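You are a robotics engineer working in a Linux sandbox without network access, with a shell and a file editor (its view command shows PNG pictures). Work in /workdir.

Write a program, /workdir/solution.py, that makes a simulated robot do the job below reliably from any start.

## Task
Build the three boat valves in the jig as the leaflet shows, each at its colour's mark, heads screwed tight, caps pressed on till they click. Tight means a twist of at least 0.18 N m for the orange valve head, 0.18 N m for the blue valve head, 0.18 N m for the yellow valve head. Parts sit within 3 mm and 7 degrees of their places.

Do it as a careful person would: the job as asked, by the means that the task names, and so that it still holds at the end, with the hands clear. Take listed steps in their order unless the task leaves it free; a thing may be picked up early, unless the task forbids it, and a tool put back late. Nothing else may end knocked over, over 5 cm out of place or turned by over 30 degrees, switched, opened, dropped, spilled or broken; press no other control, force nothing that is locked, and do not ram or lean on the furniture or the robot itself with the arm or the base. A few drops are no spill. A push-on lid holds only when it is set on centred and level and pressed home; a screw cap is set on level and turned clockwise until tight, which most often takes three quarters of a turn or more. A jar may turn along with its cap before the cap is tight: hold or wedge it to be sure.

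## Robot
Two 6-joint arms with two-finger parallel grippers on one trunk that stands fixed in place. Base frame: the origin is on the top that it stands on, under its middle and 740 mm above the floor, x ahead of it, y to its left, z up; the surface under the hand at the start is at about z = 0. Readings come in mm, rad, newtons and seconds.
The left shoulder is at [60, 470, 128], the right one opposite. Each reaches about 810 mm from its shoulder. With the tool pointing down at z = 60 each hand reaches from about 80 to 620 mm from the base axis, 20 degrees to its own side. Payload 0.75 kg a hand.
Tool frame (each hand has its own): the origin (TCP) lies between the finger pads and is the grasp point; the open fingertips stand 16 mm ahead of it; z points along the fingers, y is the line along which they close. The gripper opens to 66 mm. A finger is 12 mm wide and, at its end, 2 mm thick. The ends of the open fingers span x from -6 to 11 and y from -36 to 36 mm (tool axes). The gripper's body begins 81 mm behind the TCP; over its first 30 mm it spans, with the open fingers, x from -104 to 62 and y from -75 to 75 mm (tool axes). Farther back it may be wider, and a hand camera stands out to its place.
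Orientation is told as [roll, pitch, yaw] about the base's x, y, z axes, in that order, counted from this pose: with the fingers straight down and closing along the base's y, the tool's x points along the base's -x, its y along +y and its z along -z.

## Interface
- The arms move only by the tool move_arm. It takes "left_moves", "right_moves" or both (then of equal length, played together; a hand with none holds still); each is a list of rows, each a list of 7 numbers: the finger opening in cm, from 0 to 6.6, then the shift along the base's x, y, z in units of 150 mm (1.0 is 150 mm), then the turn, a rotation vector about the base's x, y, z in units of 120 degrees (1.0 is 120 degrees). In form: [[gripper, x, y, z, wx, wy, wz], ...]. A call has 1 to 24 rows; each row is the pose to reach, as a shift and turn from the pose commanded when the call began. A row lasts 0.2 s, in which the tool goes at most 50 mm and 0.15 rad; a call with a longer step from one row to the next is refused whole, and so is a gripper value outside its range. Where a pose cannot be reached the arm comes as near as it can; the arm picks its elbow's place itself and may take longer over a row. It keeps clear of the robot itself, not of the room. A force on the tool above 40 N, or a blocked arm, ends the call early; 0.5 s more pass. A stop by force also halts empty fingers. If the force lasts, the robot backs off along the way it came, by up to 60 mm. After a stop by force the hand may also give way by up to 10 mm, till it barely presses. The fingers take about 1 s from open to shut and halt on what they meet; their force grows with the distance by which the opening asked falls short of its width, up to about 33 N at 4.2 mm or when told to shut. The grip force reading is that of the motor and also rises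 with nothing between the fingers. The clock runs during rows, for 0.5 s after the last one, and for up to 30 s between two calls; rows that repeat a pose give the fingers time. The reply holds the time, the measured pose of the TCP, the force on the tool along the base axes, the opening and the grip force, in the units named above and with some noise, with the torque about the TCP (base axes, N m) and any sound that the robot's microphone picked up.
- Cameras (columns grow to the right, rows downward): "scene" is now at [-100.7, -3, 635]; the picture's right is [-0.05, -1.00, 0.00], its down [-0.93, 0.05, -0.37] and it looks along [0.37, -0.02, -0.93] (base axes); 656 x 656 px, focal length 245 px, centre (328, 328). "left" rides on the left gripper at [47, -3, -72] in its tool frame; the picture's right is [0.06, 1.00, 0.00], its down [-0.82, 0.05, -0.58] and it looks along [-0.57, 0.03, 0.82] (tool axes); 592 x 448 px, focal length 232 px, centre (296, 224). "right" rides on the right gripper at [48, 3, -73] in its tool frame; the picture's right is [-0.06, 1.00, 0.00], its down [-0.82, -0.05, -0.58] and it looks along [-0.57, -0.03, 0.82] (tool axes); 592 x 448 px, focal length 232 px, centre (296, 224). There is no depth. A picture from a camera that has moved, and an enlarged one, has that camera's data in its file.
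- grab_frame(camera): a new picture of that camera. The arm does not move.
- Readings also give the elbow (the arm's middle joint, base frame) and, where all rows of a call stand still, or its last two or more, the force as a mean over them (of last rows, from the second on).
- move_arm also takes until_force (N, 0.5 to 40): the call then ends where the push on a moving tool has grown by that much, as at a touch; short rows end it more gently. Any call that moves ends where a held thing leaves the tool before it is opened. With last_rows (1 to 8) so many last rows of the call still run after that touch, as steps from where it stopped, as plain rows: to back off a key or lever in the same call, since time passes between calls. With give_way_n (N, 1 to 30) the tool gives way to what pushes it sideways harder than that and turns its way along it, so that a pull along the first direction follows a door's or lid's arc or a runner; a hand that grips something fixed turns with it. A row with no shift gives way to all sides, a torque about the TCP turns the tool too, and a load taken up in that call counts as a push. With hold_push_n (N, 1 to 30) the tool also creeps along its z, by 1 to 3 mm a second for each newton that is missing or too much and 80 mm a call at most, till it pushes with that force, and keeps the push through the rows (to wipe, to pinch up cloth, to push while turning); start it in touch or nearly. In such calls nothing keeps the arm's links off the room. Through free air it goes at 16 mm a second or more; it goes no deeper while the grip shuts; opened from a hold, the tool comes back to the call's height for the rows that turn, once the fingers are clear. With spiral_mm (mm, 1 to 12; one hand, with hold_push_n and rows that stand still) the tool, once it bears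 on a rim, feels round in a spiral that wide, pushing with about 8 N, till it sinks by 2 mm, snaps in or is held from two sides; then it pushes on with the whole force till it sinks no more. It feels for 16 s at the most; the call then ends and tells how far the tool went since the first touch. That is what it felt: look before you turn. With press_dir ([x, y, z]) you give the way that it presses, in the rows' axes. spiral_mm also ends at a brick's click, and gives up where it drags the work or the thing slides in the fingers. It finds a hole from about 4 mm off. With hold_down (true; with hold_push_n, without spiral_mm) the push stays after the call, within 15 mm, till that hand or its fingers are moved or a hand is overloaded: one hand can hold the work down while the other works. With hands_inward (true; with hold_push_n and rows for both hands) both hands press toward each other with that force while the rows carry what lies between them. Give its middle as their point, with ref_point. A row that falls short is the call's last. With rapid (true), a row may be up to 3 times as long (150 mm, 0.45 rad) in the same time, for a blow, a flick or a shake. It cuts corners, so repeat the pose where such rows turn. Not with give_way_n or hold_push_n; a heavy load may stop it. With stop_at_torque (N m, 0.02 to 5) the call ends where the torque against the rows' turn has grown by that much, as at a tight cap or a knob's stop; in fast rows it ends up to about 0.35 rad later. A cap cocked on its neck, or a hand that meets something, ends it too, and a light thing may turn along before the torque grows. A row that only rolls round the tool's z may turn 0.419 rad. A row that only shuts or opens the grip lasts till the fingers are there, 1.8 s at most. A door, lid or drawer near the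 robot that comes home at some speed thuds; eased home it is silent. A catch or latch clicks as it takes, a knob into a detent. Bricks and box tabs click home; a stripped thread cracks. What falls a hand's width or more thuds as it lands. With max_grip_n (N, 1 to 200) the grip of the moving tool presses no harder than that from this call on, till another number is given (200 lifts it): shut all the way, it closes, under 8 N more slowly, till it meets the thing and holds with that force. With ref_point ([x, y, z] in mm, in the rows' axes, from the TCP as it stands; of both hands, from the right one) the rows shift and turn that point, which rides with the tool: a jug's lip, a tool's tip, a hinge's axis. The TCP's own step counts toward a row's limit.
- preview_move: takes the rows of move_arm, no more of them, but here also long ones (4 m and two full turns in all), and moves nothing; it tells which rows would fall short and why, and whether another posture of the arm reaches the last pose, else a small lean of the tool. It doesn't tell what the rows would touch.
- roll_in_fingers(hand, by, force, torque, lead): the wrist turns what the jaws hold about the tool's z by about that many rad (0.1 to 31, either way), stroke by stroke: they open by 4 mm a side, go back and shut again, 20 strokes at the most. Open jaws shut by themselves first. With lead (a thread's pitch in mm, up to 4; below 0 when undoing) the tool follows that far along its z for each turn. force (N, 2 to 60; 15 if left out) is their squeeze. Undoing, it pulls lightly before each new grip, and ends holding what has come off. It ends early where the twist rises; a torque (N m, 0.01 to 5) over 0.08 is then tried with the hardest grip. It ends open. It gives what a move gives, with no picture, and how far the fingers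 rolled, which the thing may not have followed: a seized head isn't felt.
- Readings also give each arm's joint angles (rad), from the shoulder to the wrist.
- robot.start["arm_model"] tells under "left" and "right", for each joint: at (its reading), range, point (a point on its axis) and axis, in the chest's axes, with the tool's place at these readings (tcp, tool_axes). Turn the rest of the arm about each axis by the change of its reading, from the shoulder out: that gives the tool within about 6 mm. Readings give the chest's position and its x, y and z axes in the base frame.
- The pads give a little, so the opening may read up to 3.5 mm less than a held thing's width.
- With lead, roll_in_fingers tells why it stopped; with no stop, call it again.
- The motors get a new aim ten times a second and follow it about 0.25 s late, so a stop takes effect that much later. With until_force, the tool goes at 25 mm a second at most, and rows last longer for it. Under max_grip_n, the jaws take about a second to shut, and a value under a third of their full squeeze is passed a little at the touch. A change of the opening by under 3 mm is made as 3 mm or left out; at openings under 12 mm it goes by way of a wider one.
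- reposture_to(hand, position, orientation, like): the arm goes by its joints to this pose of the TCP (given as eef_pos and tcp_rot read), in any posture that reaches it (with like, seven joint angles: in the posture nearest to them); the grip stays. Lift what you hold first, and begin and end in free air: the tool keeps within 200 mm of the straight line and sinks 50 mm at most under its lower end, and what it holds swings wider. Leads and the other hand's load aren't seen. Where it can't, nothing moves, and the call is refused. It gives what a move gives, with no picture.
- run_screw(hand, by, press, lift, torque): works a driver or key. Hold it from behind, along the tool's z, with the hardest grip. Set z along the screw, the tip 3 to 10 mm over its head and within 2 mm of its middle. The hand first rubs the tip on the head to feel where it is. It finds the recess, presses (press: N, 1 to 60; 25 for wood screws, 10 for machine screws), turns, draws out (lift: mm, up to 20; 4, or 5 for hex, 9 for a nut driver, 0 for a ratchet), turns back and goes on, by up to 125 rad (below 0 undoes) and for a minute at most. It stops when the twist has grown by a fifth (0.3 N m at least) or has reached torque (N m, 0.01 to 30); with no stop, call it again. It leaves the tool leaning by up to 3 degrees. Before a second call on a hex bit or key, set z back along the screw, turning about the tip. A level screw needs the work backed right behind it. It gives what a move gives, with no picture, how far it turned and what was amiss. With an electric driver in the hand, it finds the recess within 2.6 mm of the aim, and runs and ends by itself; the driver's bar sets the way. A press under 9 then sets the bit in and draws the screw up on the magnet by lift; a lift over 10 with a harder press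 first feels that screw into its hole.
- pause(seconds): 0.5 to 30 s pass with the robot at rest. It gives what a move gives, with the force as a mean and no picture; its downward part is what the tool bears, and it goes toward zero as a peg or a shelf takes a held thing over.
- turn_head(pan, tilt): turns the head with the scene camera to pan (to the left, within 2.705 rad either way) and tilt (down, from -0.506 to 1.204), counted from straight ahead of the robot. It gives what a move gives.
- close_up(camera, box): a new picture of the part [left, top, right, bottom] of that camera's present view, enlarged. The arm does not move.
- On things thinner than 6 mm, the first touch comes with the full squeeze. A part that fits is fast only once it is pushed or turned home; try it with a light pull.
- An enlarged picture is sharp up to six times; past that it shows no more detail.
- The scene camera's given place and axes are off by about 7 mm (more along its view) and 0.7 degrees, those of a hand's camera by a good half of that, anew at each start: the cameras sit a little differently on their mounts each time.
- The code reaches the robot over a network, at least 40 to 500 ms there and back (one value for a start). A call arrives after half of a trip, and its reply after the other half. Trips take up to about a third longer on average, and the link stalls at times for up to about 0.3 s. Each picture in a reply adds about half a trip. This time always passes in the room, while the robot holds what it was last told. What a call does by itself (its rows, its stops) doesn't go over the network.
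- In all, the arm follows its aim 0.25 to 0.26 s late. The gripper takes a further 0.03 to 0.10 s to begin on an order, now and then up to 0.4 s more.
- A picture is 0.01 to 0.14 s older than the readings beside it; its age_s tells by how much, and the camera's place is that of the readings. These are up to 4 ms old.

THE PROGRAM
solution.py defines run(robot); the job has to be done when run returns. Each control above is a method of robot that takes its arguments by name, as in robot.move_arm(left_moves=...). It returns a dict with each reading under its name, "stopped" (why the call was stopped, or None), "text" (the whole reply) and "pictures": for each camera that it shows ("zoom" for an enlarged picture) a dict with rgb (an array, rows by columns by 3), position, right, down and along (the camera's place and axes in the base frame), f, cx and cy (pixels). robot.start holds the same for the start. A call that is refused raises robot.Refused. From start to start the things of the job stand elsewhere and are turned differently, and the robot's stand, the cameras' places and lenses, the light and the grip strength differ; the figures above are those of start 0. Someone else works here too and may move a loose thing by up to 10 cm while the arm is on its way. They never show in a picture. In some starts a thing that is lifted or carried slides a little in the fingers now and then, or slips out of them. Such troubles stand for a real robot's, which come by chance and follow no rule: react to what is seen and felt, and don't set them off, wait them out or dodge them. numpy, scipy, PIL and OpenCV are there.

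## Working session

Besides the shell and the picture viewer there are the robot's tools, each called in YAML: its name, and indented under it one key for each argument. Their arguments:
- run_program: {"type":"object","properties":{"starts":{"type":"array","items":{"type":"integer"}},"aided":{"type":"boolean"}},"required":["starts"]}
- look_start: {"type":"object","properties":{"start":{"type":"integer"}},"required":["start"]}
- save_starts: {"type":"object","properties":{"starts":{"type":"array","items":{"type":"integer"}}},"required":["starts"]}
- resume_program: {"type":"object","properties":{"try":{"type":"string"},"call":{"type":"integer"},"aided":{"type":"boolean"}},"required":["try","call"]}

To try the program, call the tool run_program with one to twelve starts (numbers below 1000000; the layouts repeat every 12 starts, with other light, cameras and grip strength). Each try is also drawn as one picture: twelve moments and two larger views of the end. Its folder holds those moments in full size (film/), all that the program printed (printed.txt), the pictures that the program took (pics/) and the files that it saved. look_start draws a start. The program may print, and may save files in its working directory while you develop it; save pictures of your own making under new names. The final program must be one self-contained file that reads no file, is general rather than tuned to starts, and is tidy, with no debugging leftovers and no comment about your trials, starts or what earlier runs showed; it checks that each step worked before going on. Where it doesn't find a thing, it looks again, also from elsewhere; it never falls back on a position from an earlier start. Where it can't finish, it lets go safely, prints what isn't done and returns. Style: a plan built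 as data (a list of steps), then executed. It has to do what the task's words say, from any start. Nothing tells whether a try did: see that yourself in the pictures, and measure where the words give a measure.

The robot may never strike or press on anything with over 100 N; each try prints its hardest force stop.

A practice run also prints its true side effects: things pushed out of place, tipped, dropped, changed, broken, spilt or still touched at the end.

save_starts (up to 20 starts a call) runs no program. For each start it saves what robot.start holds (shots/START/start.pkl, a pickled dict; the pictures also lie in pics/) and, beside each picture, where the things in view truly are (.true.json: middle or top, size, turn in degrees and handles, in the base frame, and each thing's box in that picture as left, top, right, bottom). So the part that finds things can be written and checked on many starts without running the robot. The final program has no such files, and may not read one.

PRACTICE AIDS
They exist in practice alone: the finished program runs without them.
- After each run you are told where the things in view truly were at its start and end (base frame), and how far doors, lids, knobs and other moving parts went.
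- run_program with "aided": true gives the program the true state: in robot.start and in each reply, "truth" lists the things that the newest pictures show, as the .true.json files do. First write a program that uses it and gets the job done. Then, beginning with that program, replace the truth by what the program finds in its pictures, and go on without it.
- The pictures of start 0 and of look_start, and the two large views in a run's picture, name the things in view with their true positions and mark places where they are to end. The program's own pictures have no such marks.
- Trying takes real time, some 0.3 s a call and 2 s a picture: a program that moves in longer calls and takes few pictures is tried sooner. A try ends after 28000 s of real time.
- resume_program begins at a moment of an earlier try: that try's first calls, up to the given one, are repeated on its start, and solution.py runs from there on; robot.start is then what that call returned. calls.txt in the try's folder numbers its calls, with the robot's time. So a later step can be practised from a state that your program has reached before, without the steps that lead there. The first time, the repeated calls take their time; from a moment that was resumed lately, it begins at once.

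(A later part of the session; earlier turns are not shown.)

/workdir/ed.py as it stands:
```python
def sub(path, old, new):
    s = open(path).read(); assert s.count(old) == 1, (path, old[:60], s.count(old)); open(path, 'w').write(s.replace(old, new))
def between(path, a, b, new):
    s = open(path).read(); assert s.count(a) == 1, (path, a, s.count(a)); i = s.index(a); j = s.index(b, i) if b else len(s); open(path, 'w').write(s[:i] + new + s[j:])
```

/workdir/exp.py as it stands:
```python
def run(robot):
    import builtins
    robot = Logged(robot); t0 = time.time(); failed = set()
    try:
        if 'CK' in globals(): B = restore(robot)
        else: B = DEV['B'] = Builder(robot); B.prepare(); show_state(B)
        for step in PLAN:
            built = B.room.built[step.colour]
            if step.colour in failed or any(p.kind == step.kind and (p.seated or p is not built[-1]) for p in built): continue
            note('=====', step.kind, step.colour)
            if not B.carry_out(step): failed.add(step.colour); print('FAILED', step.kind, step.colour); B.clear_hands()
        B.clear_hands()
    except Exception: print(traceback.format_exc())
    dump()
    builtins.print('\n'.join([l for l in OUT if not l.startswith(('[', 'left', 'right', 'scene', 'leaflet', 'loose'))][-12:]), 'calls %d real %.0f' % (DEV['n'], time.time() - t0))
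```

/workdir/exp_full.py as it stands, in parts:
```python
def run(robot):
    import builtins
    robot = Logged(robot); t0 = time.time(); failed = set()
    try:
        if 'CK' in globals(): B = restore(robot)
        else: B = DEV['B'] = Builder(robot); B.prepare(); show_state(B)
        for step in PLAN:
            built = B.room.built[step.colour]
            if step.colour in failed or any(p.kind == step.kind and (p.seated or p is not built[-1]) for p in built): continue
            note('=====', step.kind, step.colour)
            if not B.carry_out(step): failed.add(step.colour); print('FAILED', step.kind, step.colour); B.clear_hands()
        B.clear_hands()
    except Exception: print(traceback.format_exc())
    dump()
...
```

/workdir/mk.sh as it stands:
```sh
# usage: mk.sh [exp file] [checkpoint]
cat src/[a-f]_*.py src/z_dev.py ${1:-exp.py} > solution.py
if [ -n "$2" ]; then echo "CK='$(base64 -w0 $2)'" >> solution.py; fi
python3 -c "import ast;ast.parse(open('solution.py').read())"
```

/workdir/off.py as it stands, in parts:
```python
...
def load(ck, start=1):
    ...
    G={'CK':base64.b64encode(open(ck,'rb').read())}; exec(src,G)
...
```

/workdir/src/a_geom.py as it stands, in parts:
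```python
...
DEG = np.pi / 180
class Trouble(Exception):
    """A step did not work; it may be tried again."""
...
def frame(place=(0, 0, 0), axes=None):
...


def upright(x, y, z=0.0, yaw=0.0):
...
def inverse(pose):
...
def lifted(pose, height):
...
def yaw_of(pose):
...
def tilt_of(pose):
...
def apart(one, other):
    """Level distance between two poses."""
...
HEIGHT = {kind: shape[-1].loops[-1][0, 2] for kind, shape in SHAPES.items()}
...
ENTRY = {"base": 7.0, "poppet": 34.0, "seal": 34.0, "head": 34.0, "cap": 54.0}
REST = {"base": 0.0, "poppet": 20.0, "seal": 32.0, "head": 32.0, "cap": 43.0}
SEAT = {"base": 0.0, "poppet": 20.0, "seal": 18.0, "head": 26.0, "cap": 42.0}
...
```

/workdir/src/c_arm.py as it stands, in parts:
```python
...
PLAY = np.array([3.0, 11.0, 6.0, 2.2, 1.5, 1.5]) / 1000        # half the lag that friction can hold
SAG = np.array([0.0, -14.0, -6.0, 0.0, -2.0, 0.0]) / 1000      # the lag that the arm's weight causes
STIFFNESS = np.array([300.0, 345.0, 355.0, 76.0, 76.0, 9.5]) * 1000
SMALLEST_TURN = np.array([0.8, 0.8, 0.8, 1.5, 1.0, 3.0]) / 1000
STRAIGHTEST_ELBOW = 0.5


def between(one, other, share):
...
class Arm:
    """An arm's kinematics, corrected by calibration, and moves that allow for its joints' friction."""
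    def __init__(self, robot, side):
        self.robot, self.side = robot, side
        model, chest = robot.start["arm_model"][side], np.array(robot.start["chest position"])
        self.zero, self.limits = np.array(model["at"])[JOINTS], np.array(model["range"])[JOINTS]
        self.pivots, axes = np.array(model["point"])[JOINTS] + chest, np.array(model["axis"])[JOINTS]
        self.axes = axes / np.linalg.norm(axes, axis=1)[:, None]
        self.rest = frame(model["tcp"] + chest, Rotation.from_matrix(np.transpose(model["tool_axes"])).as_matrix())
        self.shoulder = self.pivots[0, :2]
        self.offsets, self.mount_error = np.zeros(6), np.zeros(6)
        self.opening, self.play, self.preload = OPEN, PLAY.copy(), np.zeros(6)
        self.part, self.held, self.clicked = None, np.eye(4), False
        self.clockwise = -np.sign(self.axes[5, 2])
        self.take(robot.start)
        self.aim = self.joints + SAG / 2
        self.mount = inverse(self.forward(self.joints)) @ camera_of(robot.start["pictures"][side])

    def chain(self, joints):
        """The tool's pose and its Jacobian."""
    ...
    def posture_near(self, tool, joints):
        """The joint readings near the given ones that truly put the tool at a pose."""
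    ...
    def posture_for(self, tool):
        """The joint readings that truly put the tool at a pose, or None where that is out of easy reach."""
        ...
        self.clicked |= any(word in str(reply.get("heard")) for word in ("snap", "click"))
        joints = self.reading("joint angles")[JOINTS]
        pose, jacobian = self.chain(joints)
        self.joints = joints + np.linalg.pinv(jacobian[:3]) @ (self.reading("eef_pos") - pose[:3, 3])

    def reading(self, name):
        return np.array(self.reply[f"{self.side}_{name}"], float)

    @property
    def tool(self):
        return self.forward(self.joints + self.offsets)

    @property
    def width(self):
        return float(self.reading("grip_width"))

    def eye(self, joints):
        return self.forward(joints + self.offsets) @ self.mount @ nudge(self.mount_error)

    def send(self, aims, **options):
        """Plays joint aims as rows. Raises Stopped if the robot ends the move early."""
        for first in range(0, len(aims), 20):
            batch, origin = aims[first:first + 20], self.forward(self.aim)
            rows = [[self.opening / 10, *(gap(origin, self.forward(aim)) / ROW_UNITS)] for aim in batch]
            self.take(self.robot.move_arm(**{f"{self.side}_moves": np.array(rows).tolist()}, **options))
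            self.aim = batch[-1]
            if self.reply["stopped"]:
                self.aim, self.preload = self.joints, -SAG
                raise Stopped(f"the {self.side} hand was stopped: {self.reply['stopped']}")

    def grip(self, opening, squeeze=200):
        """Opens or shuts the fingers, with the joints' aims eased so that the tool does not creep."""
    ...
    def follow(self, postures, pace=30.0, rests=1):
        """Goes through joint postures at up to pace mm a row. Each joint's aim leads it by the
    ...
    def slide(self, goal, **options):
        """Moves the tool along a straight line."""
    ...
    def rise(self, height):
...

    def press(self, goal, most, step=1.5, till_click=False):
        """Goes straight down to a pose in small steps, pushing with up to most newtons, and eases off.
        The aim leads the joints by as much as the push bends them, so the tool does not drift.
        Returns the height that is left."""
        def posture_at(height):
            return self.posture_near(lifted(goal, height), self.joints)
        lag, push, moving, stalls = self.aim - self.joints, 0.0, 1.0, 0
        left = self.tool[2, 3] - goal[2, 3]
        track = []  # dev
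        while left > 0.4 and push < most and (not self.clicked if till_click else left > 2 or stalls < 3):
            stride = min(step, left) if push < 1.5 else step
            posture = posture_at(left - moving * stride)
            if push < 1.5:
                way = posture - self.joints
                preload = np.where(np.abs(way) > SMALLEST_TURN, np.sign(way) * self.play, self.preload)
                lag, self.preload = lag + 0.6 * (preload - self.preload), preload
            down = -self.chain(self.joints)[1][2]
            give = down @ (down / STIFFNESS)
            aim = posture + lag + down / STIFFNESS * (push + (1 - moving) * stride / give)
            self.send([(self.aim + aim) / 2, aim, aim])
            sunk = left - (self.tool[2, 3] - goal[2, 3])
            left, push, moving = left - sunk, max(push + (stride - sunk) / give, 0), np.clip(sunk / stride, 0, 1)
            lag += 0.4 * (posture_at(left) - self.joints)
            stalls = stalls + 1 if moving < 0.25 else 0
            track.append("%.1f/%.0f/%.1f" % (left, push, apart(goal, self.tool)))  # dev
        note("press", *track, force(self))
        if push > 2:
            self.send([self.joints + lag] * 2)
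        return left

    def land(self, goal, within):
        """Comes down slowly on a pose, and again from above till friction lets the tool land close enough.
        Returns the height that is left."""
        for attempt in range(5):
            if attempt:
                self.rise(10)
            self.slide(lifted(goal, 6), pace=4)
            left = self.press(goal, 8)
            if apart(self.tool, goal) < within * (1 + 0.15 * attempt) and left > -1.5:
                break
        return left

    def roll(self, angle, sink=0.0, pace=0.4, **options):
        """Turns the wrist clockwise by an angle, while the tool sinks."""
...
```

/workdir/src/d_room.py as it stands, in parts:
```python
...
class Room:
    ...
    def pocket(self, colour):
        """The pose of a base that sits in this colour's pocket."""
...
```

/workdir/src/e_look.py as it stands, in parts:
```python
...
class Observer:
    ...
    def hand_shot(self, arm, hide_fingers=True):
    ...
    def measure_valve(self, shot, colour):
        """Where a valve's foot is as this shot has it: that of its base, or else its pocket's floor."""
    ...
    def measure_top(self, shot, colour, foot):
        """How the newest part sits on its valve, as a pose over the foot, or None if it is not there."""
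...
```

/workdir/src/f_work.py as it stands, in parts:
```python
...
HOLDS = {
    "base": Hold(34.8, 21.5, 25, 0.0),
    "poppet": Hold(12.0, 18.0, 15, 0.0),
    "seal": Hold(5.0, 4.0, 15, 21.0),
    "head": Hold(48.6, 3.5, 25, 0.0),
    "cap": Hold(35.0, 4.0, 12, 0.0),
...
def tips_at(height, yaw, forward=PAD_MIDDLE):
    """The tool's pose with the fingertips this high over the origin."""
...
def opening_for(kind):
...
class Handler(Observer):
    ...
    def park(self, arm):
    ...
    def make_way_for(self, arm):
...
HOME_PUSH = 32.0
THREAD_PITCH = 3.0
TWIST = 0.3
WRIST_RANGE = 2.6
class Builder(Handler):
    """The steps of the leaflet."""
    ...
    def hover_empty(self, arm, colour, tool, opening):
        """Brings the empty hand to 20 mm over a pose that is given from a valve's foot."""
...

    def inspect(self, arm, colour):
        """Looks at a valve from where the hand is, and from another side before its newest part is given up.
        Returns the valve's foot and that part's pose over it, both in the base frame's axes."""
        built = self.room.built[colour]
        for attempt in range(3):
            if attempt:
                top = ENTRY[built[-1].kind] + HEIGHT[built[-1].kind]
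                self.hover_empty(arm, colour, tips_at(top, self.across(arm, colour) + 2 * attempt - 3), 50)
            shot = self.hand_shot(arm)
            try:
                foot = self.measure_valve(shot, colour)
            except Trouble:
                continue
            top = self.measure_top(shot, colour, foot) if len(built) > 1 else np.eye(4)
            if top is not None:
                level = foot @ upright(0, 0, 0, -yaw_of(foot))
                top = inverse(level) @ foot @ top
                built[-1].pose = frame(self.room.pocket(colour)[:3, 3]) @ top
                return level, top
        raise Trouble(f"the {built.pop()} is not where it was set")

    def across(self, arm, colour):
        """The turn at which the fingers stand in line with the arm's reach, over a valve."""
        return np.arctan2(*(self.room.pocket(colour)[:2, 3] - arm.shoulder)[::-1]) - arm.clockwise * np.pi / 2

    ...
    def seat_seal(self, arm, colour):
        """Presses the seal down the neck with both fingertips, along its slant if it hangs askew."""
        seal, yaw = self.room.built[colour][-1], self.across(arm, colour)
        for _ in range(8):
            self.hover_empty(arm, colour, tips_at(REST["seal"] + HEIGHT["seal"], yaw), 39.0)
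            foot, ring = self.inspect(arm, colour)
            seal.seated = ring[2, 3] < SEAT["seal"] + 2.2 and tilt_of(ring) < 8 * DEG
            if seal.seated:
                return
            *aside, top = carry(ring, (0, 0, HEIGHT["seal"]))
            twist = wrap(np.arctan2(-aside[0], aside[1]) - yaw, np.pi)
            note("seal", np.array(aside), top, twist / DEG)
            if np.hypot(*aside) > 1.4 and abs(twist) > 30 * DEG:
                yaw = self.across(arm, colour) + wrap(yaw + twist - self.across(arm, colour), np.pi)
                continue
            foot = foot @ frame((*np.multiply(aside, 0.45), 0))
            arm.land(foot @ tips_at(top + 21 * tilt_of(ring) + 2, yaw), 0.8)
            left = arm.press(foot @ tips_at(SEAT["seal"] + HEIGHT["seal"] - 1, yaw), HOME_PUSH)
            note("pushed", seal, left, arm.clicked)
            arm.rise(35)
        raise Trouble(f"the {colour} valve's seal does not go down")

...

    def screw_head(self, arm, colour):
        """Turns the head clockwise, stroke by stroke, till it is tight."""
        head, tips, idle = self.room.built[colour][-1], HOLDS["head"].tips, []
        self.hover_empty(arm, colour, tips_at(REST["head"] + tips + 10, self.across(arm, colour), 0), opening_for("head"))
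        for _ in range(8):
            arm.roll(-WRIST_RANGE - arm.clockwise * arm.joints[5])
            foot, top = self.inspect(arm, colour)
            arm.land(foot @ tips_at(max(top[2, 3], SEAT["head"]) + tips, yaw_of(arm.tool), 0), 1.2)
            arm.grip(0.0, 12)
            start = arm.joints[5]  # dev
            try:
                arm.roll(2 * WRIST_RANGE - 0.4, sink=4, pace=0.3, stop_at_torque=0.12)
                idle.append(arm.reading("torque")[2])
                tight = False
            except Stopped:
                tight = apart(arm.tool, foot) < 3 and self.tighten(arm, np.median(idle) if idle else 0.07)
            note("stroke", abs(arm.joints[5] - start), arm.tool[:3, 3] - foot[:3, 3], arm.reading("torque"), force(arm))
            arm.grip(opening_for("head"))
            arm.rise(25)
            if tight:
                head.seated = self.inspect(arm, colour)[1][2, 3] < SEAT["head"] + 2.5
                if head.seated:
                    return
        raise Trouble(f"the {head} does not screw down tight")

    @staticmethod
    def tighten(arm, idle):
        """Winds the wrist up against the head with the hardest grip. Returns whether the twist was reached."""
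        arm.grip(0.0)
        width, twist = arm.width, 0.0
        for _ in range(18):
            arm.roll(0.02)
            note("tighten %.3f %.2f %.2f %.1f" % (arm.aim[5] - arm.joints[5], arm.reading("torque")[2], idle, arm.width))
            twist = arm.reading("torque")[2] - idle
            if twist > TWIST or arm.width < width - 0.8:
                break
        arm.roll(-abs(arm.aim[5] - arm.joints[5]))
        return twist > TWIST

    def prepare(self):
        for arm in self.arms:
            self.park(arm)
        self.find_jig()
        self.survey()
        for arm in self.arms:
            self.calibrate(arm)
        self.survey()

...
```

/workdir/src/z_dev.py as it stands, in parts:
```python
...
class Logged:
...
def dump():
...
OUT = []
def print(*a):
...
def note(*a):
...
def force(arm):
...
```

```bash
cd /workdir && cp -r src old/src_024 && python3 - <<'EOF'
from ed import *
c = 'src/c_arm.py'
sub(c, "SAG = np.array([0.0, -14.0, -6.0, 0.0, -2.0, 0.0]) / 1000      # the lag that the arm's weight causes\n", "")
sub(c, "self.aim = self.joints + SAG / 2\n", "self.aim = self.joints\n")
sub(c, "self.aim, self.preload = self.joints, -SAG\n", "self.aim, self.preload = self.joints, np.zeros(6)\n")
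sub(c, "STRAIGHTEST_ELBOW = 0.5\n", "STRAIGHTEST_ELBOW = 0.5\nIDLE_PUSH = 1.5                                                # what the force reads on the way down in free air\n")
sub(c, """    def eye(self, joints):""", """    @property
    def bearing(self):
        \"\"\"How hard the tool bears down on something.\"\"\"
        return self.reading("contact_force")[2] - IDLE_PUSH

    def eye(self, joints):""")
between(c, "    def press(self, goal", "    def land(self", '''    def press(self, goal, most, step=1.5, till_click=False):
        """Goes straight down to a pose in small steps, pushing with up to most newtons, and eases off.
        The aim leads the joints by as much as the push bends them, so the tool does not drift.
        Returns the height that is left."""
        def posture_at(height):
            return self.posture_near(lifted(goal, height), self.joints)
        lag, push, moving, stalls = self.aim - self.joints, 0.0, 1.0, 0
        left = self.tool[2, 3] - goal[2, 3]
        track = []  # dev
        while left > 0.4 and self.bearing < most and push < most + 10:
            if self.clicked if till_click else left < 2 and stalls > 2:
                break
            stride = min(step, left) if push < 1.5 else step
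            posture = posture_at(left - moving * stride)
            if self.bearing < 2:
                way = posture_at(left - stride) - self.joints
                preload = np.where(np.abs(way) > SMALLEST_TURN, np.sign(way) * self.play, self.preload)
                lag, self.preload = lag + 0.6 * (preload - self.preload), preload
            down = -self.chain(self.joints)[1][2]
            give = down @ (down / STIFFNESS)
            aim = posture + lag + down / STIFFNESS * (push + (1 - moving) * stride / give)
            self.send([(self.aim + aim) / 2, aim, aim])
            sunk = left - (self.tool[2, 3] - goal[2, 3])
            left, push, moving = left - sunk, max(push + (stride - sunk) / give, 0), np.clip(sunk / stride, 0, 1)
            lag += 0.4 * (posture_at(left) - self.joints)
            unfelt = max(push - max(self.bearing, 0) - 1, 0) if self.bearing < 2 else 0
            lag, push = lag + down / STIFFNESS * unfelt, push - unfelt
            stalls = stalls + 1 if moving < 0.25 else 0
            track.append("%.1f/%.0f/%.0f/%.1f" % (left, push, self.bearing, apart(goal, self.tool)))  # dev
        note("press", *track)
        if self.bearing > 2:
            self.send([self.joints + lag] * 2)
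        return left

''')
EOF
grep -n "def roll" -A8 src/c_arm.py
```

```text
213:    def roll(self, angle, sink=0.0, pace=0.4, **options):
214-        """Turns the wrist clockwise by an angle, while the tool sinks."""
215-        change = np.linalg.solve(self.chain(self.joints)[1], [0, 0, -sink, 0, 0, 0])
216-        change[5] += self.clockwise * angle
217-        count = int(abs(angle) / pace) + 1
218-        self.send([self.aim + change * min(k + 1, count) / count for k in range(count + 1)], **options)
```

```bash
cd /workdir && python3 - <<'EOF'
from ed import *
c = 'src/c_arm.py'
between(c, "    def press(self, goal", "    def land(self", '''    def press(self, goal, most, step=1.5, till_click=False):
        """Goes straight down to a pose in small steps, pushing with up to most newtons, and eases off.
        The aim leads the joints by as much as the push bends them, so the tool does not drift.
        Returns the height that is left."""
        def posture_at(height):
            return self.posture_near(lifted(goal, height), self.joints)
        lag, push, moving, stalls = self.aim - self.joints, 0.0, 1.0, 0
        left = self.tool[2, 3] - goal[2, 3]
        track = []  # dev
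        while left > 0.4 and self.bearing < most and push < most + 10:
            if self.clicked if till_click else left < 2 and stalls > 2:
                break
            stride, moving = (step, moving) if push else (min(step, left), 1.0)
            posture = posture_at(left - moving * stride)
            if not push:
                way = posture - self.joints
                preload = np.where(np.abs(way) > SMALLEST_TURN, np.sign(way) * self.play, self.preload)
                lag, self.preload = lag + FLIP * (preload - self.preload), preload
            down = -self.chain(self.joints)[1][2]
            give = down @ (down / STIFFNESS)
            aim = posture + lag + down / STIFFNESS * (push + (1 - moving) * stride / give)
            self.send([(self.aim + aim) / 2, aim, aim])
            sunk = left - (self.tool[2, 3] - goal[2, 3])
            left, moving = left - sunk, np.clip(sunk / stride, 0, 1)
            if push or self.bearing > 2:
                push = max(push + (stride - sunk) / give, 0)
                lag += 0.4 * (posture_at(left) - self.joints)
            else:
                lag += GAIN * (posture - self.joints)
            stalls = stalls + 1 if moving < 0.25 and push else 0
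            track.append("%.1f/%.0f/%.0f/%.1f" % (left, push, self.bearing, apart(goal, self.tool)))  # dev
            if len(track) > 60: break  # dev
        note("press", *track)
        if push > 1:
            self.send([self.joints + lag] * 2)
        return left

''')
between(c, "    def roll(self, angle", None, '''    def roll(self, angle, pace=0.4, push=0, **options):
        """Turns the wrist clockwise by an angle, while the tool pushes down with push newtons.
        The turning shakes the other joints out of their friction's hold."""
        change, before = np.r_[np.zeros(5), self.clockwise * angle], self.joints
        count = int(abs(angle) / pace) + 1
        if push:
            options["hold_push_n"] = push
        self.send([self.aim + change * min(k + 1, count) / count for k in range(count + 1)], **options)
        eased = -np.sign(self.chain(self.joints)[1][2]) if push else (self.preload + before - self.joints) / self.play
        self.preload = np.r_[np.clip(eased[:5], -1, 1), np.sign(change[5])] * self.play
''')
sub(c, "STRAIGHTEST_ELBOW = 0.5\n", "STRAIGHTEST_ELBOW = 0.5\nFLIP, GAIN = 0.6, 0.6\n")
EOF
python3 - <<'EOF'
s = open('/workdir/old/src_024/c_arm.py').read()
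a = s.index('    def press(self'); b = s.index('    def land(self')
old = s[a:b].replace('def press(', 'def press_old(').replace('note("press", *track, force(self))', 'note("press", *track)')
import textwrap
open('/workdir/exp.py', 'w').write(textwrap.dedent(old) + '''
def run(robot):
    import builtins
    global FLIP, GAIN
    robot = Logged(robot); t0 = time.time(); new = Arm.press; res = {}
    try:
        B = DEV['B'] = Builder(robot)
        for arm in B.arms: B.park(arm)
        rng = np.random.default_rng(int(robot.start['left_eef_pos'][0] * 10))
        for k in range(7):
            arm = B.arms[k % 2]; sg = np.sign(arm.shoulder[1]); B.make_way_for(arm)
            while True:
                goal = upright(rng.uniform(150, 330), sg * rng.uniform(0, 200), 0, rng.uniform(-2, 2)) @ tips_at(75, 0)
                if arm.posture_for(lifted(goal, 40)) is not None: break
            for name, f, FLIP, GAIN in (('old', press_old, 0, 0), ('.6/.6', new, .6, .6), ('.8/.5', new, .8, .5), ('.5/.8', new, .5, .8)):
                Arm.press = f
                g = frame((*rng.uniform(-2, 2, 2), 0)) @ goal
                arm.follow([arm.posture_for(lifted(frame((*rng.uniform(-30, 30, 2), 0)) @ goal, 45)), arm.posture_for(lifted(goal, 30))]); arm.slide(lifted(goal, 16), rests=2)
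                n = DEV['n']; note(name); arm.slide(lifted(g, 6), pace=4); left = arm.press(g, 8)
                res.setdefault(name, []).append((DEV['n'] - n, round(float(left), 1), round(apart(arm.tool, g), 1)))
    except Exception: print(traceback.format_exc())
    dump()
    for k, v in res.items(): builtins.print(k, v)
    builtins.print('\\n'.join([l for l in OUT if not l.startswith('[')]), 'calls %d real %.0f' % (DEV['n'], time.time() - t0))
''')
EOF
sh mk.sh exp.py
```

```text
(no output)
```

run_program:
  starts: [0,1,2,3]
  aided: true

```text
start 0: the program ran to its end; ended at 357 s after 216 calls; force stops 0; side effects: none; picture: runs/025_start0/film.png
truly, at the start (base frame, mm): orange valve base middle [385.0, 188.0, 17.0], turned -25.0 degrees; white poppet middle [172.0, 328.0, 13.0], turned 159.0 degrees; black seal middle [459.0, 332.0, 4.0], turned -30.0 degrees; blue valve base middle [271.0, 82.0, 17.0], turned -100.0 degrees; white poppet middle [537.0, 220.0, 13.0], turned -67.0 degrees; black seal middle [183.0, -89.0, 4.0], turned 14.0 degrees; yellow valve base middle [321.0, 298.0, 17.0], turned -136.0 degrees; white poppet middle [357.0, -106.0, 13.0], turned 150.0 degrees; black seal middle [446.0, 32.0, 4.0], turned 75.0 degrees; orange valve head middle [374.0, -223.0, 14.0], turned 15.0 degrees; orange dust cap middle [185.0, -406.0, 8.0], turned -57.0 degrees; blue valve head middle [95.0, -220.0, 14.0], turned -54.0 degrees; blue dust cap middle [365.0, -407.0, 8.0], turned 79.0 degrees; yellow valve head middle [416.0, -337.0, 14.0], turned 126.0 degrees; yellow dust cap middle [286.0, -435.0, 8.0], turned -5.0 degrees; leaflet middle [626.0, -37.0, 133.0], turned -87.0 degrees
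truly, at the end (base frame, mm): orange valve base middle [385.0, 188.0, 17.0], turned -25.0 degrees; white poppet middle [172.0, 328.0, 13.0], turned 159.0 degrees; black seal middle [459.0, 332.0, 4.0], turned -30.0 degrees; blue valve base middle [271.0, 82.0, 17.0], turned -100.0 degrees; white poppet middle [537.0, 220.0, 13.0], turned -67.0 degrees; black seal middle [183.0, -89.0, 4.0], turned 14.0 degrees; yellow valve base middle [321.0, 298.0, 17.0], turned -136.0 degrees; white poppet middle [357.0, -106.0, 13.0], turned 150.0 degrees; black seal middle [446.0, 32.0, 4.0], turned 75.0 degrees; orange valve head middle [374.0, -223.0, 14.0], turned 15.0 degrees; orange dust cap middle [185.0, -406.0, 8.0], turned -57.0 degrees; blue valve head middle [95.0, -220.0, 14.0], turned -54.0 degrees; blue dust cap middle [365.0, -407.0, 8.0], turned 79.0 degrees; yellow valve head middle [416.0, -337.0, 14.0], turned 126.0 degrees; yellow dust cap middle [286.0, -435.0, 8.0], turned -5.0 degrees; leaflet middle [626.0, -37.0, 133.0], turned -87.0 degrees
old [(3, -0.8, 0.2), (5, -1.2, 1.0), (4, -0.1, 1.2), (10, 0.1, 1.2), (4, -0.6, 0.5), (3, -0.5, 0.3), (3, -1.8, 0.8)]
.6/.6 [(5, 0.0, 1.1), (3, -0.6, 0.2), (4, -0.4, 1.2), (4, -0.5, 1.0), (4, -0.0, 1.5), (5, 0.3, 0.8), (13, -0.7, 0.7)]
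.8/.5 [(5, 0.2, 0.3), (7, -1.4, 1.0), (6, 0.2, 0.3), (4, -0.8, 0.5), (5, -1.2, 0.8), (4, -0.9, 0.9), (9, -1.1, 0.7)]
.5/.8 [(5, -0.5, 1.1), (4, 0.1, 0.4), (5, -0.8, 0.1), (4, -0.4, 1.0), (6, -0.7, 0.6), (6, -0.8, 0.6), (6, -0.6, 1.0)]
 calls 216 real 241

start 1: the program ran to its end; ended at 308 s after 202 calls; force stops 0; side effects: none; picture: runs/025_start1/film.png
truly, at the start (base frame, mm): orange valve base middle [181.0, 94.0, 17.0], turned 12.0 degrees; white poppet middle [413.0, 131.0, 13.0], turned -43.0 degrees; black seal middle [360.0, 285.0, 4.0], turned 55.0 degrees; blue valve base middle [532.0, 446.0, 17.0], turned 129.0 degrees; white poppet middle [431.0, 204.0, 13.0], turned -2.0 degrees; black seal middle [375.0, 47.0, 4.0], turned -4.0 degrees; yellow valve base middle [227.0, 264.0, 17.0], turned 141.0 degrees; white poppet middle [343.0, 401.0, 13.0], turned -50.0 degrees; black seal middle [265.0, 361.0, 4.0], turned -143.0 degrees; orange valve head middle [381.0, -145.0, 14.0], turned -168.0 degrees; orange dust cap middle [251.0, -276.0, 8.0], turned 128.0 degrees; blue valve head middle [112.0, -260.0, 14.0], turned 113.0 degrees; blue dust cap middle [320.0, -331.0, 8.0], turned 118.0 degrees; yellow valve head middle [168.0, -182.0, 14.0], turned -100.0 degrees; yellow dust cap middle [159.0, -347.0, 8.0], turned -61.0 degrees; leaflet middle [630.0, -6.0, 133.0], turned -91.0 degrees
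truly, at the end (base frame, mm): orange valve base middle [181.0, 94.0, 17.0], turned 12.0 degrees; white poppet middle [413.0, 131.0, 13.0], turned -43.0 degrees; black seal middle [360.0, 285.0, 4.0], turned 55.0 degrees; blue valve base middle [532.0, 446.0, 17.0], turned 129.0 degrees; white poppet middle [431.0, 204.0, 13.0], turned -2.0 degrees; black seal middle [375.0, 47.0, 4.0], turned -4.0 degrees; yellow valve base middle [227.0, 264.0, 17.0], turned 141.0 degrees; white poppet middle [343.0, 401.0, 13.0], turned -50.0 degrees; black seal middle [265.0, 361.0, 4.0], turned -143.0 degrees; orange valve head middle [381.0, -145.0, 14.0], turned -168.0 degrees; orange dust cap middle [251.0, -276.0, 8.0], turned 128.0 degrees; blue valve head middle [112.0, -260.0, 14.0], turned 113.0 degrees; blue dust cap middle [320.0, -331.0, 8.0], turned 118.0 degrees; yellow valve head middle [168.0, -182.0, 14.0], turned -100.0 degrees; yellow dust cap middle [159.0, -347.0, 8.0], turned -61.0 degrees; leaflet middle [630.0, -6.0, 133.0], turned -91.0 degrees
old [(5, -0.5, 0.3), (5, 0.2, 0.5), (5, -0.4, 0.6), (5, 0.2, 0.7), (5, 0.1, 0.4), (5, -0.6, 0.8), (5, -0.8, 0.8)]
.6/.6 [(4, -0.5, 1.0), (5, -0.4, 0.7), (5, -1.7, 0.5), (5, -0.1, 0.3), (3, -0.2, 1.7), (6, -0.1, 0.5), (7, -0.5, 0.4)]
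.8/.5 [(5, -1.3, 1.5), (4, -0.2, 0.6), (5, -2.0, 1.2), (4, 0.4, 0.3), (5, -1.7, 0.6), (4, -0.0, 0.7), (5, -0.3, 0.7)]
.5/.8 [(5, -0.5, 0.4), (5, -0.1, 0.2), (5, 0.2, 0.6), (5, -0.4, 0.4), (6, 0.2, 0.2), (4, -0.0, 0.8), (5, -0.0, 0.4)]
 calls 202 real 207

start 2: the program ran to its end; ended at 308 s after 214 calls; force stops 0; side effects: none; picture: runs/025_start2/film.png
truly, at the start (base frame, mm): orange valve base middle [382.0, 276.0, 17.0], turned -100.0 degrees; white poppet middle [399.0, 415.0, 13.0], turned 161.0 degrees; black seal middle [91.0, -32.0, 4.0], turned 149.0 degrees; blue valve base middle [383.0, -41.0, 17.0], turned -83.0 degrees; white poppet middle [234.0, 326.0, 13.0], turned -1.0 degrees; black seal middle [204.0, 264.0, 4.0], turned -75.0 degrees; yellow valve base middle [358.0, 77.0, 17.0], turned 100.0 degrees; white poppet middle [141.0, 133.0, 13.0], turned -99.0 degrees; black seal middle [203.0, 485.0, 4.0], turned 132.0 degrees; orange valve head middle [412.0, -151.0, 14.0], turned -31.0 degrees; orange dust cap middle [360.0, -398.0, 8.0], turned 108.0 degrees; blue valve head middle [191.0, -181.0, 14.0], turned 107.0 degrees; blue dust cap middle [587.0, -304.0, 8.0], turned 35.0 degrees; yellow valve head middle [420.0, -252.0, 14.0], turned -90.0 degrees; yellow dust cap middle [164.0, -334.0, 8.0], turned -152.0 degrees; leaflet middle [602.0, -10.0, 133.0], turned -84.0 degrees
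truly, at the end (base frame, mm): orange valve base middle [382.0, 276.0, 17.0], turned -100.0 degrees; white poppet middle [399.0, 415.0, 13.0], turned 161.0 degrees; black seal middle [91.0, -32.0, 4.0], turned 149.0 degrees; blue valve base middle [383.0, -41.0, 17.0], turned -83.0 degrees; white poppet middle [234.0, 326.0, 13.0], turned -1.0 degrees; black seal middle [204.0, 264.0, 4.0], turned -75.0 degrees; yellow valve base middle [358.0, 77.0, 17.0], turned 100.0 degrees; white poppet middle [141.0, 133.0, 13.0], turned -99.0 degrees; black seal middle [203.0, 485.0, 4.0], turned 132.0 degrees; orange valve head middle [412.0, -151.0, 14.0], turned -31.0 degrees; orange dust cap middle [360.0, -398.0, 8.0], turned 108.0 degrees; blue valve head middle [191.0, -181.0, 14.0], turned 107.0 degrees; blue dust cap middle [587.0, -304.0, 8.0], turned 35.0 degrees; yellow valve head middle [420.0, -252.0, 14.0], turned -90.0 degrees; yellow dust cap middle [164.0, -334.0, 8.0], turned -152.0 degrees; leaflet middle [602.0, -10.0, 133.0], turned -84.0 degrees
old [(3, 0.2, 1.1), (5, 0.2, 0.3), (5, -0.1, 0.8), (4, 0.2, 1.2), (6, -1.1, 0.7), (4, -1.7, 0.4), (4, -0.2, 0.6)]
.6/.6 [(5, -1.0, 0.1), (5, -0.6, 0.7), (5, -0.4, 0.4), (7, -1.0, 0.2), (3, 0.0, 1.0), (7, -1.0, 0.6), (8, -1.0, 1.3)]
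.8/.5 [(4, -0.4, 0.8), (4, -0.3, 0.6), (5, -0.3, 0.6), (6, -0.2, 1.4), (4, 0.1, 0.3), (6, -2.7, 0.3), (6, 0.2, 0.9)]
.5/.8 [(8, -1.1, 0.8), (5, -0.1, 1.2), (5, -0.8, 1.0), (5, -0.2, 0.5), (7, -1.8, 0.5), (5, -0.1, 0.7), (5, -0.5, 1.1)]
 calls 214 real 211

start 3: the program ran to its end; ended at 293 s after 194 calls; force stops 0; side effects: none; picture: runs/025_start3/film.png
truly, at the start (base frame, mm): orange valve base middle [135.0, -49.0, 17.0], turned -92.0 degrees; white poppet middle [420.0, 127.0, 13.0], turned 115.0 degrees; black seal middle [405.0, 200.0, 4.0], turned 0.0 degrees; blue valve base middle [229.0, 358.0, 17.0], turned 135.0 degrees; white poppet middle [333.0, 109.0, 13.0], turned 58.0 degrees; black seal middle [236.0, 209.0, 4.0], turned -28.0 degrees; yellow valve base middle [437.0, -1.0, 17.0], turned 25.0 degrees; white poppet middle [452.0, 341.0, 13.0], turned 42.0 degrees; black seal middle [386.0, 313.0, 4.0], turned -152.0 degrees; orange valve head middle [426.0, -218.0, 14.0], turned 78.0 degrees; orange dust cap middle [441.0, -449.0, 8.0], turned 41.0 degrees; blue valve head middle [194.0, -294.0, 14.0], turned -176.0 degrees; blue dust cap middle [287.0, -297.0, 8.0], turned -94.0 degrees; yellow valve head middle [165.0, -199.0, 14.0], turned 71.0 degrees; yellow dust cap middle [227.0, -412.0, 8.0], turned 29.0 degrees; leaflet middle [619.0, -101.0, 133.0], turned -89.0 degrees
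truly, at the end (base frame, mm): orange valve base middle [135.0, -49.0, 17.0], turned -92.0 degrees; white poppet middle [420.0, 127.0, 13.0], turned 115.0 degrees; black seal middle [405.0, 200.0, 4.0], turned 0.0 degrees; blue valve base middle [229.0, 358.0, 17.0], turned 135.0 degrees; white poppet middle [333.0, 109.0, 13.0], turned 58.0 degrees; black seal middle [236.0, 209.0, 4.0], turned -28.0 degrees; yellow valve base middle [437.0, -1.0, 17.0], turned 25.0 degrees; black seal middle [386.0, 313.0, 4.0], turned -152.0 degrees; orange valve head middle [426.0, -218.0, 14.0], turned 78.0 degrees; orange dust cap middle [441.0, -449.0, 8.0], turned 41.0 degrees; blue valve head middle [194.0, -294.0, 14.0], turned -176.0 degrees; blue dust cap middle [287.0, -297.0, 8.0], turned -94.0 degrees; yellow valve head middle [165.0, -199.0, 14.0], turned 71.0 degrees; yellow dust cap middle [227.0, -412.0, 8.0], turned 29.0 degrees; leaflet middle [619.0, -101.0, 133.0], turned -89.0 degrees
old [(4, -0.4, 0.6), (5, -1.1, 0.7), (5, 0.1, 0.6), (4, -1.7, 0.6), (5, -0.2, 1.1), (4, 0.2, 0.8), (3, -1.0, 0.5)]
.6/.6 [(5, 0.3, 0.2), (5, -0.9, 0.4), (5, -0.8, 0.8), (4, 0.2, 0.9), (4, -0.9, 0.5), (5, -0.4, 0.1), (5, -1.0, 0.5)]
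.8/.5 [(5, -1.2, 0.6), (5, -0.2, 0.3), (3, -0.4, 1.6), (6, 0.2, 0.6), (5, 0.2, 0.3), (4, -1.4, 0.7), (4, 0.2, 1.0)]
.5/.8 [(5, 0.1, 1.1), (5, -0.5, 0.8), (5, 0.1, 0.8), (3, -1.1, 0.8), (5, 0.3, 1.1), (3, -0.4, 0.9), (6, -0.1, 0.1)]
 calls 194 real 198
```

```bash
cd /workdir && python3 - <<'EOF'
from ed import *
c = 'src/c_arm.py'
sub(c, "FLIP, GAIN = 0.6, 0.6\n", "")
sub(c, "lag + FLIP * (preload", "lag + 0.55 * (preload")
sub(c, "lag += GAIN * (posture", "lag += 0.7 * (posture")
sub(c, "            if len(track) > 60: break  # dev\n", "")
sub(c, "        while left > 0.4 and self.bearing < most and push < most + 10:\n            if self.clicked if till_click else left < 2 and stalls > 2:\n                break\n",
 "        for _ in range(60):\n            arrived = self.clicked if till_click else left < 2 and stalls > 2\n            if arrived or left < 0.4 or self.bearing > most or push > most + 10:\n                break\n")
sub(c, "left = self.press(goal, 8)", "left = self.press(goal, 5)")
f = 'src/f_work.py'
between(f, "    def screw_head(self", "    def prepare(self", '''    def screw_head(self, arm, colour):
        """Turns the head clockwise, stroke by stroke, till it is tight. The hand bears down meanwhile,
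        which keeps the base in its pocket."""
        head, tips, idle = self.room.built[colour][-1], HOLDS["head"].tips, []
        self.hover_empty(arm, colour, tips_at(REST["head"] + tips + 10, self.across(arm, colour), 0), opening_for("head"))
        for _ in range(8):
            arm.roll(-WRIST_RANGE - arm.clockwise * arm.joints[5])
            foot, top = self.inspect(arm, colour)
            arm.land(foot @ tips_at(max(top[2, 3], SEAT["head"]) + tips + 1, yaw_of(arm.tool), 0), 1.2)
            arm.grip(0.0, 15)
            start = arm.joints[5]  # dev
            try:
                arm.roll(2 * WRIST_RANGE - 0.4, 0.13, SCREW_PUSH, stop_at_torque=0.12)
                idle.append(arm.reading("torque")[2])
                tight = False
            except Stopped:
                tight = apart(arm.tool, foot) < 3 and self.tighten(arm, np.median(idle) if idle else 0.07)
            note("stroke", abs(arm.joints[5] - start), arm.tool[:3, 3] - foot[:3, 3], arm.reading("torque"), force(arm))
            arm.grip(opening_for("head"))
            arm.rise(25)
            if tight:
                head.seated = self.inspect(arm, colour)[1][2, 3] < SEAT["head"] + 2.5
                if head.seated:
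                    return
        raise Trouble(f"the {head} does not screw down tight")

    @staticmethod
    def tighten(arm, idle):
        """Winds the wrist up against the head with the hardest grip. Returns whether the twist was reached."""
        arm.grip(0.0)
        width, twist = arm.width, 0.0
        for _ in range(24):
            arm.roll(0.04 if twist < 0.1 else 0.02, push=SCREW_PUSH)
            note("tighten %.3f %.2f %.2f %.1f" % (arm.aim[5] - arm.joints[5], arm.reading("torque")[2], idle, arm.width), arm.tool[:3, 3], force(arm))
            twist = arm.reading("torque")[2] - idle
            if twist > TWIST or arm.width < width - 0.8 or arm.clockwise * arm.joints[5] > WRIST_RANGE + 0.3:
                break
        arm.roll(-abs(arm.aim[5] - arm.joints[5]))
        return twist > TWIST

''')
sub(f, "THREAD_PITCH = 3.0\n", "SCREW_PUSH = 5.0\n")
sub(f, "tilt_of(ring) < 8 * DEG", "tilt_of(ring) < 12 * DEG")
between(f, "    def inspect(self", "    def across(self", '''    def inspect(self, arm, colour):
        """Looks at a valve from where the hand is, and from other sides before its newest part is given up.
        Returns the valve's foot and that part's pose over it, both in the base frame's axes."""
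        built, foot = self.room.built[colour], None
        for attempt in range(3):
            if attempt:
                top = ENTRY[built[-1].kind] + HEIGHT[built[-1].kind]
                self.hover_empty(arm, colour, tips_at(top, self.across(arm, colour) + 2 * attempt - 3), 50)
            shot = self.hand_shot(arm)
            try:
                foot = self.measure_valve(shot, colour)
            except Trouble:
                continue
            top = self.measure_top(shot, colour, foot) if len(built) > 1 else np.eye(4)
            if top is not None:
                level = foot @ upright(0, 0, 0, -yaw_of(foot))
                top = inverse(level) @ foot @ top
                built[-1].pose = frame(self.room.pocket(colour)[:3, 3]) @ top
                return level, top
        if foot is None and len(built) > 1:
            raise Trouble(f"the {colour} valve is not in its pocket")
        raise Trouble(f"the {built.pop()} is not where it was set")

''')
EOF
grep -n "press(" src/*.py; cp exp_full.py exp.py; sh mk.sh exp.py; python3 -c "
import pickle; s=pickle.load(open('runs/024_start3/start.pkl','rb')); print(s['arm_model']['left']['range'])"
```

```text
src/c_arm.py:167:    def press(self, goal, most, step=1.5, till_click=False):
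src/c_arm.py:211:            left = self.press(goal, 5)
src/f_work.py:205:        arm.press(lifted(spot, -4) @ inverse(arm.held), 5, 2.0)
src/f_work.py:295:        left = arm.press(tool(REST[kind] - 1), SETTINGS[kind].push, SETTINGS[kind].step)
src/f_work.py:364:            left = arm.press(foot @ tips_at(SEAT["seal"] + HEIGHT["seal"] - 1, yaw), HOME_PUSH)
src/f_work.py:379:        left = arm.press(foot @ tips_at(SEAT["cap"] + HEIGHT["cap"] - 4, yaw), HOME_PUSH, 2.0, till_click=True)
[[-3.05433, 3.05433], [-1.81514, 1.22173], [0.0, 0.0], [0.03491, 3.10669], [-3.05433, 3.05433], [-1.8326, 2.19911], [-3.05433, 3.05433]]
```

```bash
cd /workdir && sh mk.sh exp.py && diff exp.py exp_full.py && grep -c "SCREW_PUSH" solution.py
```

```text
3
```

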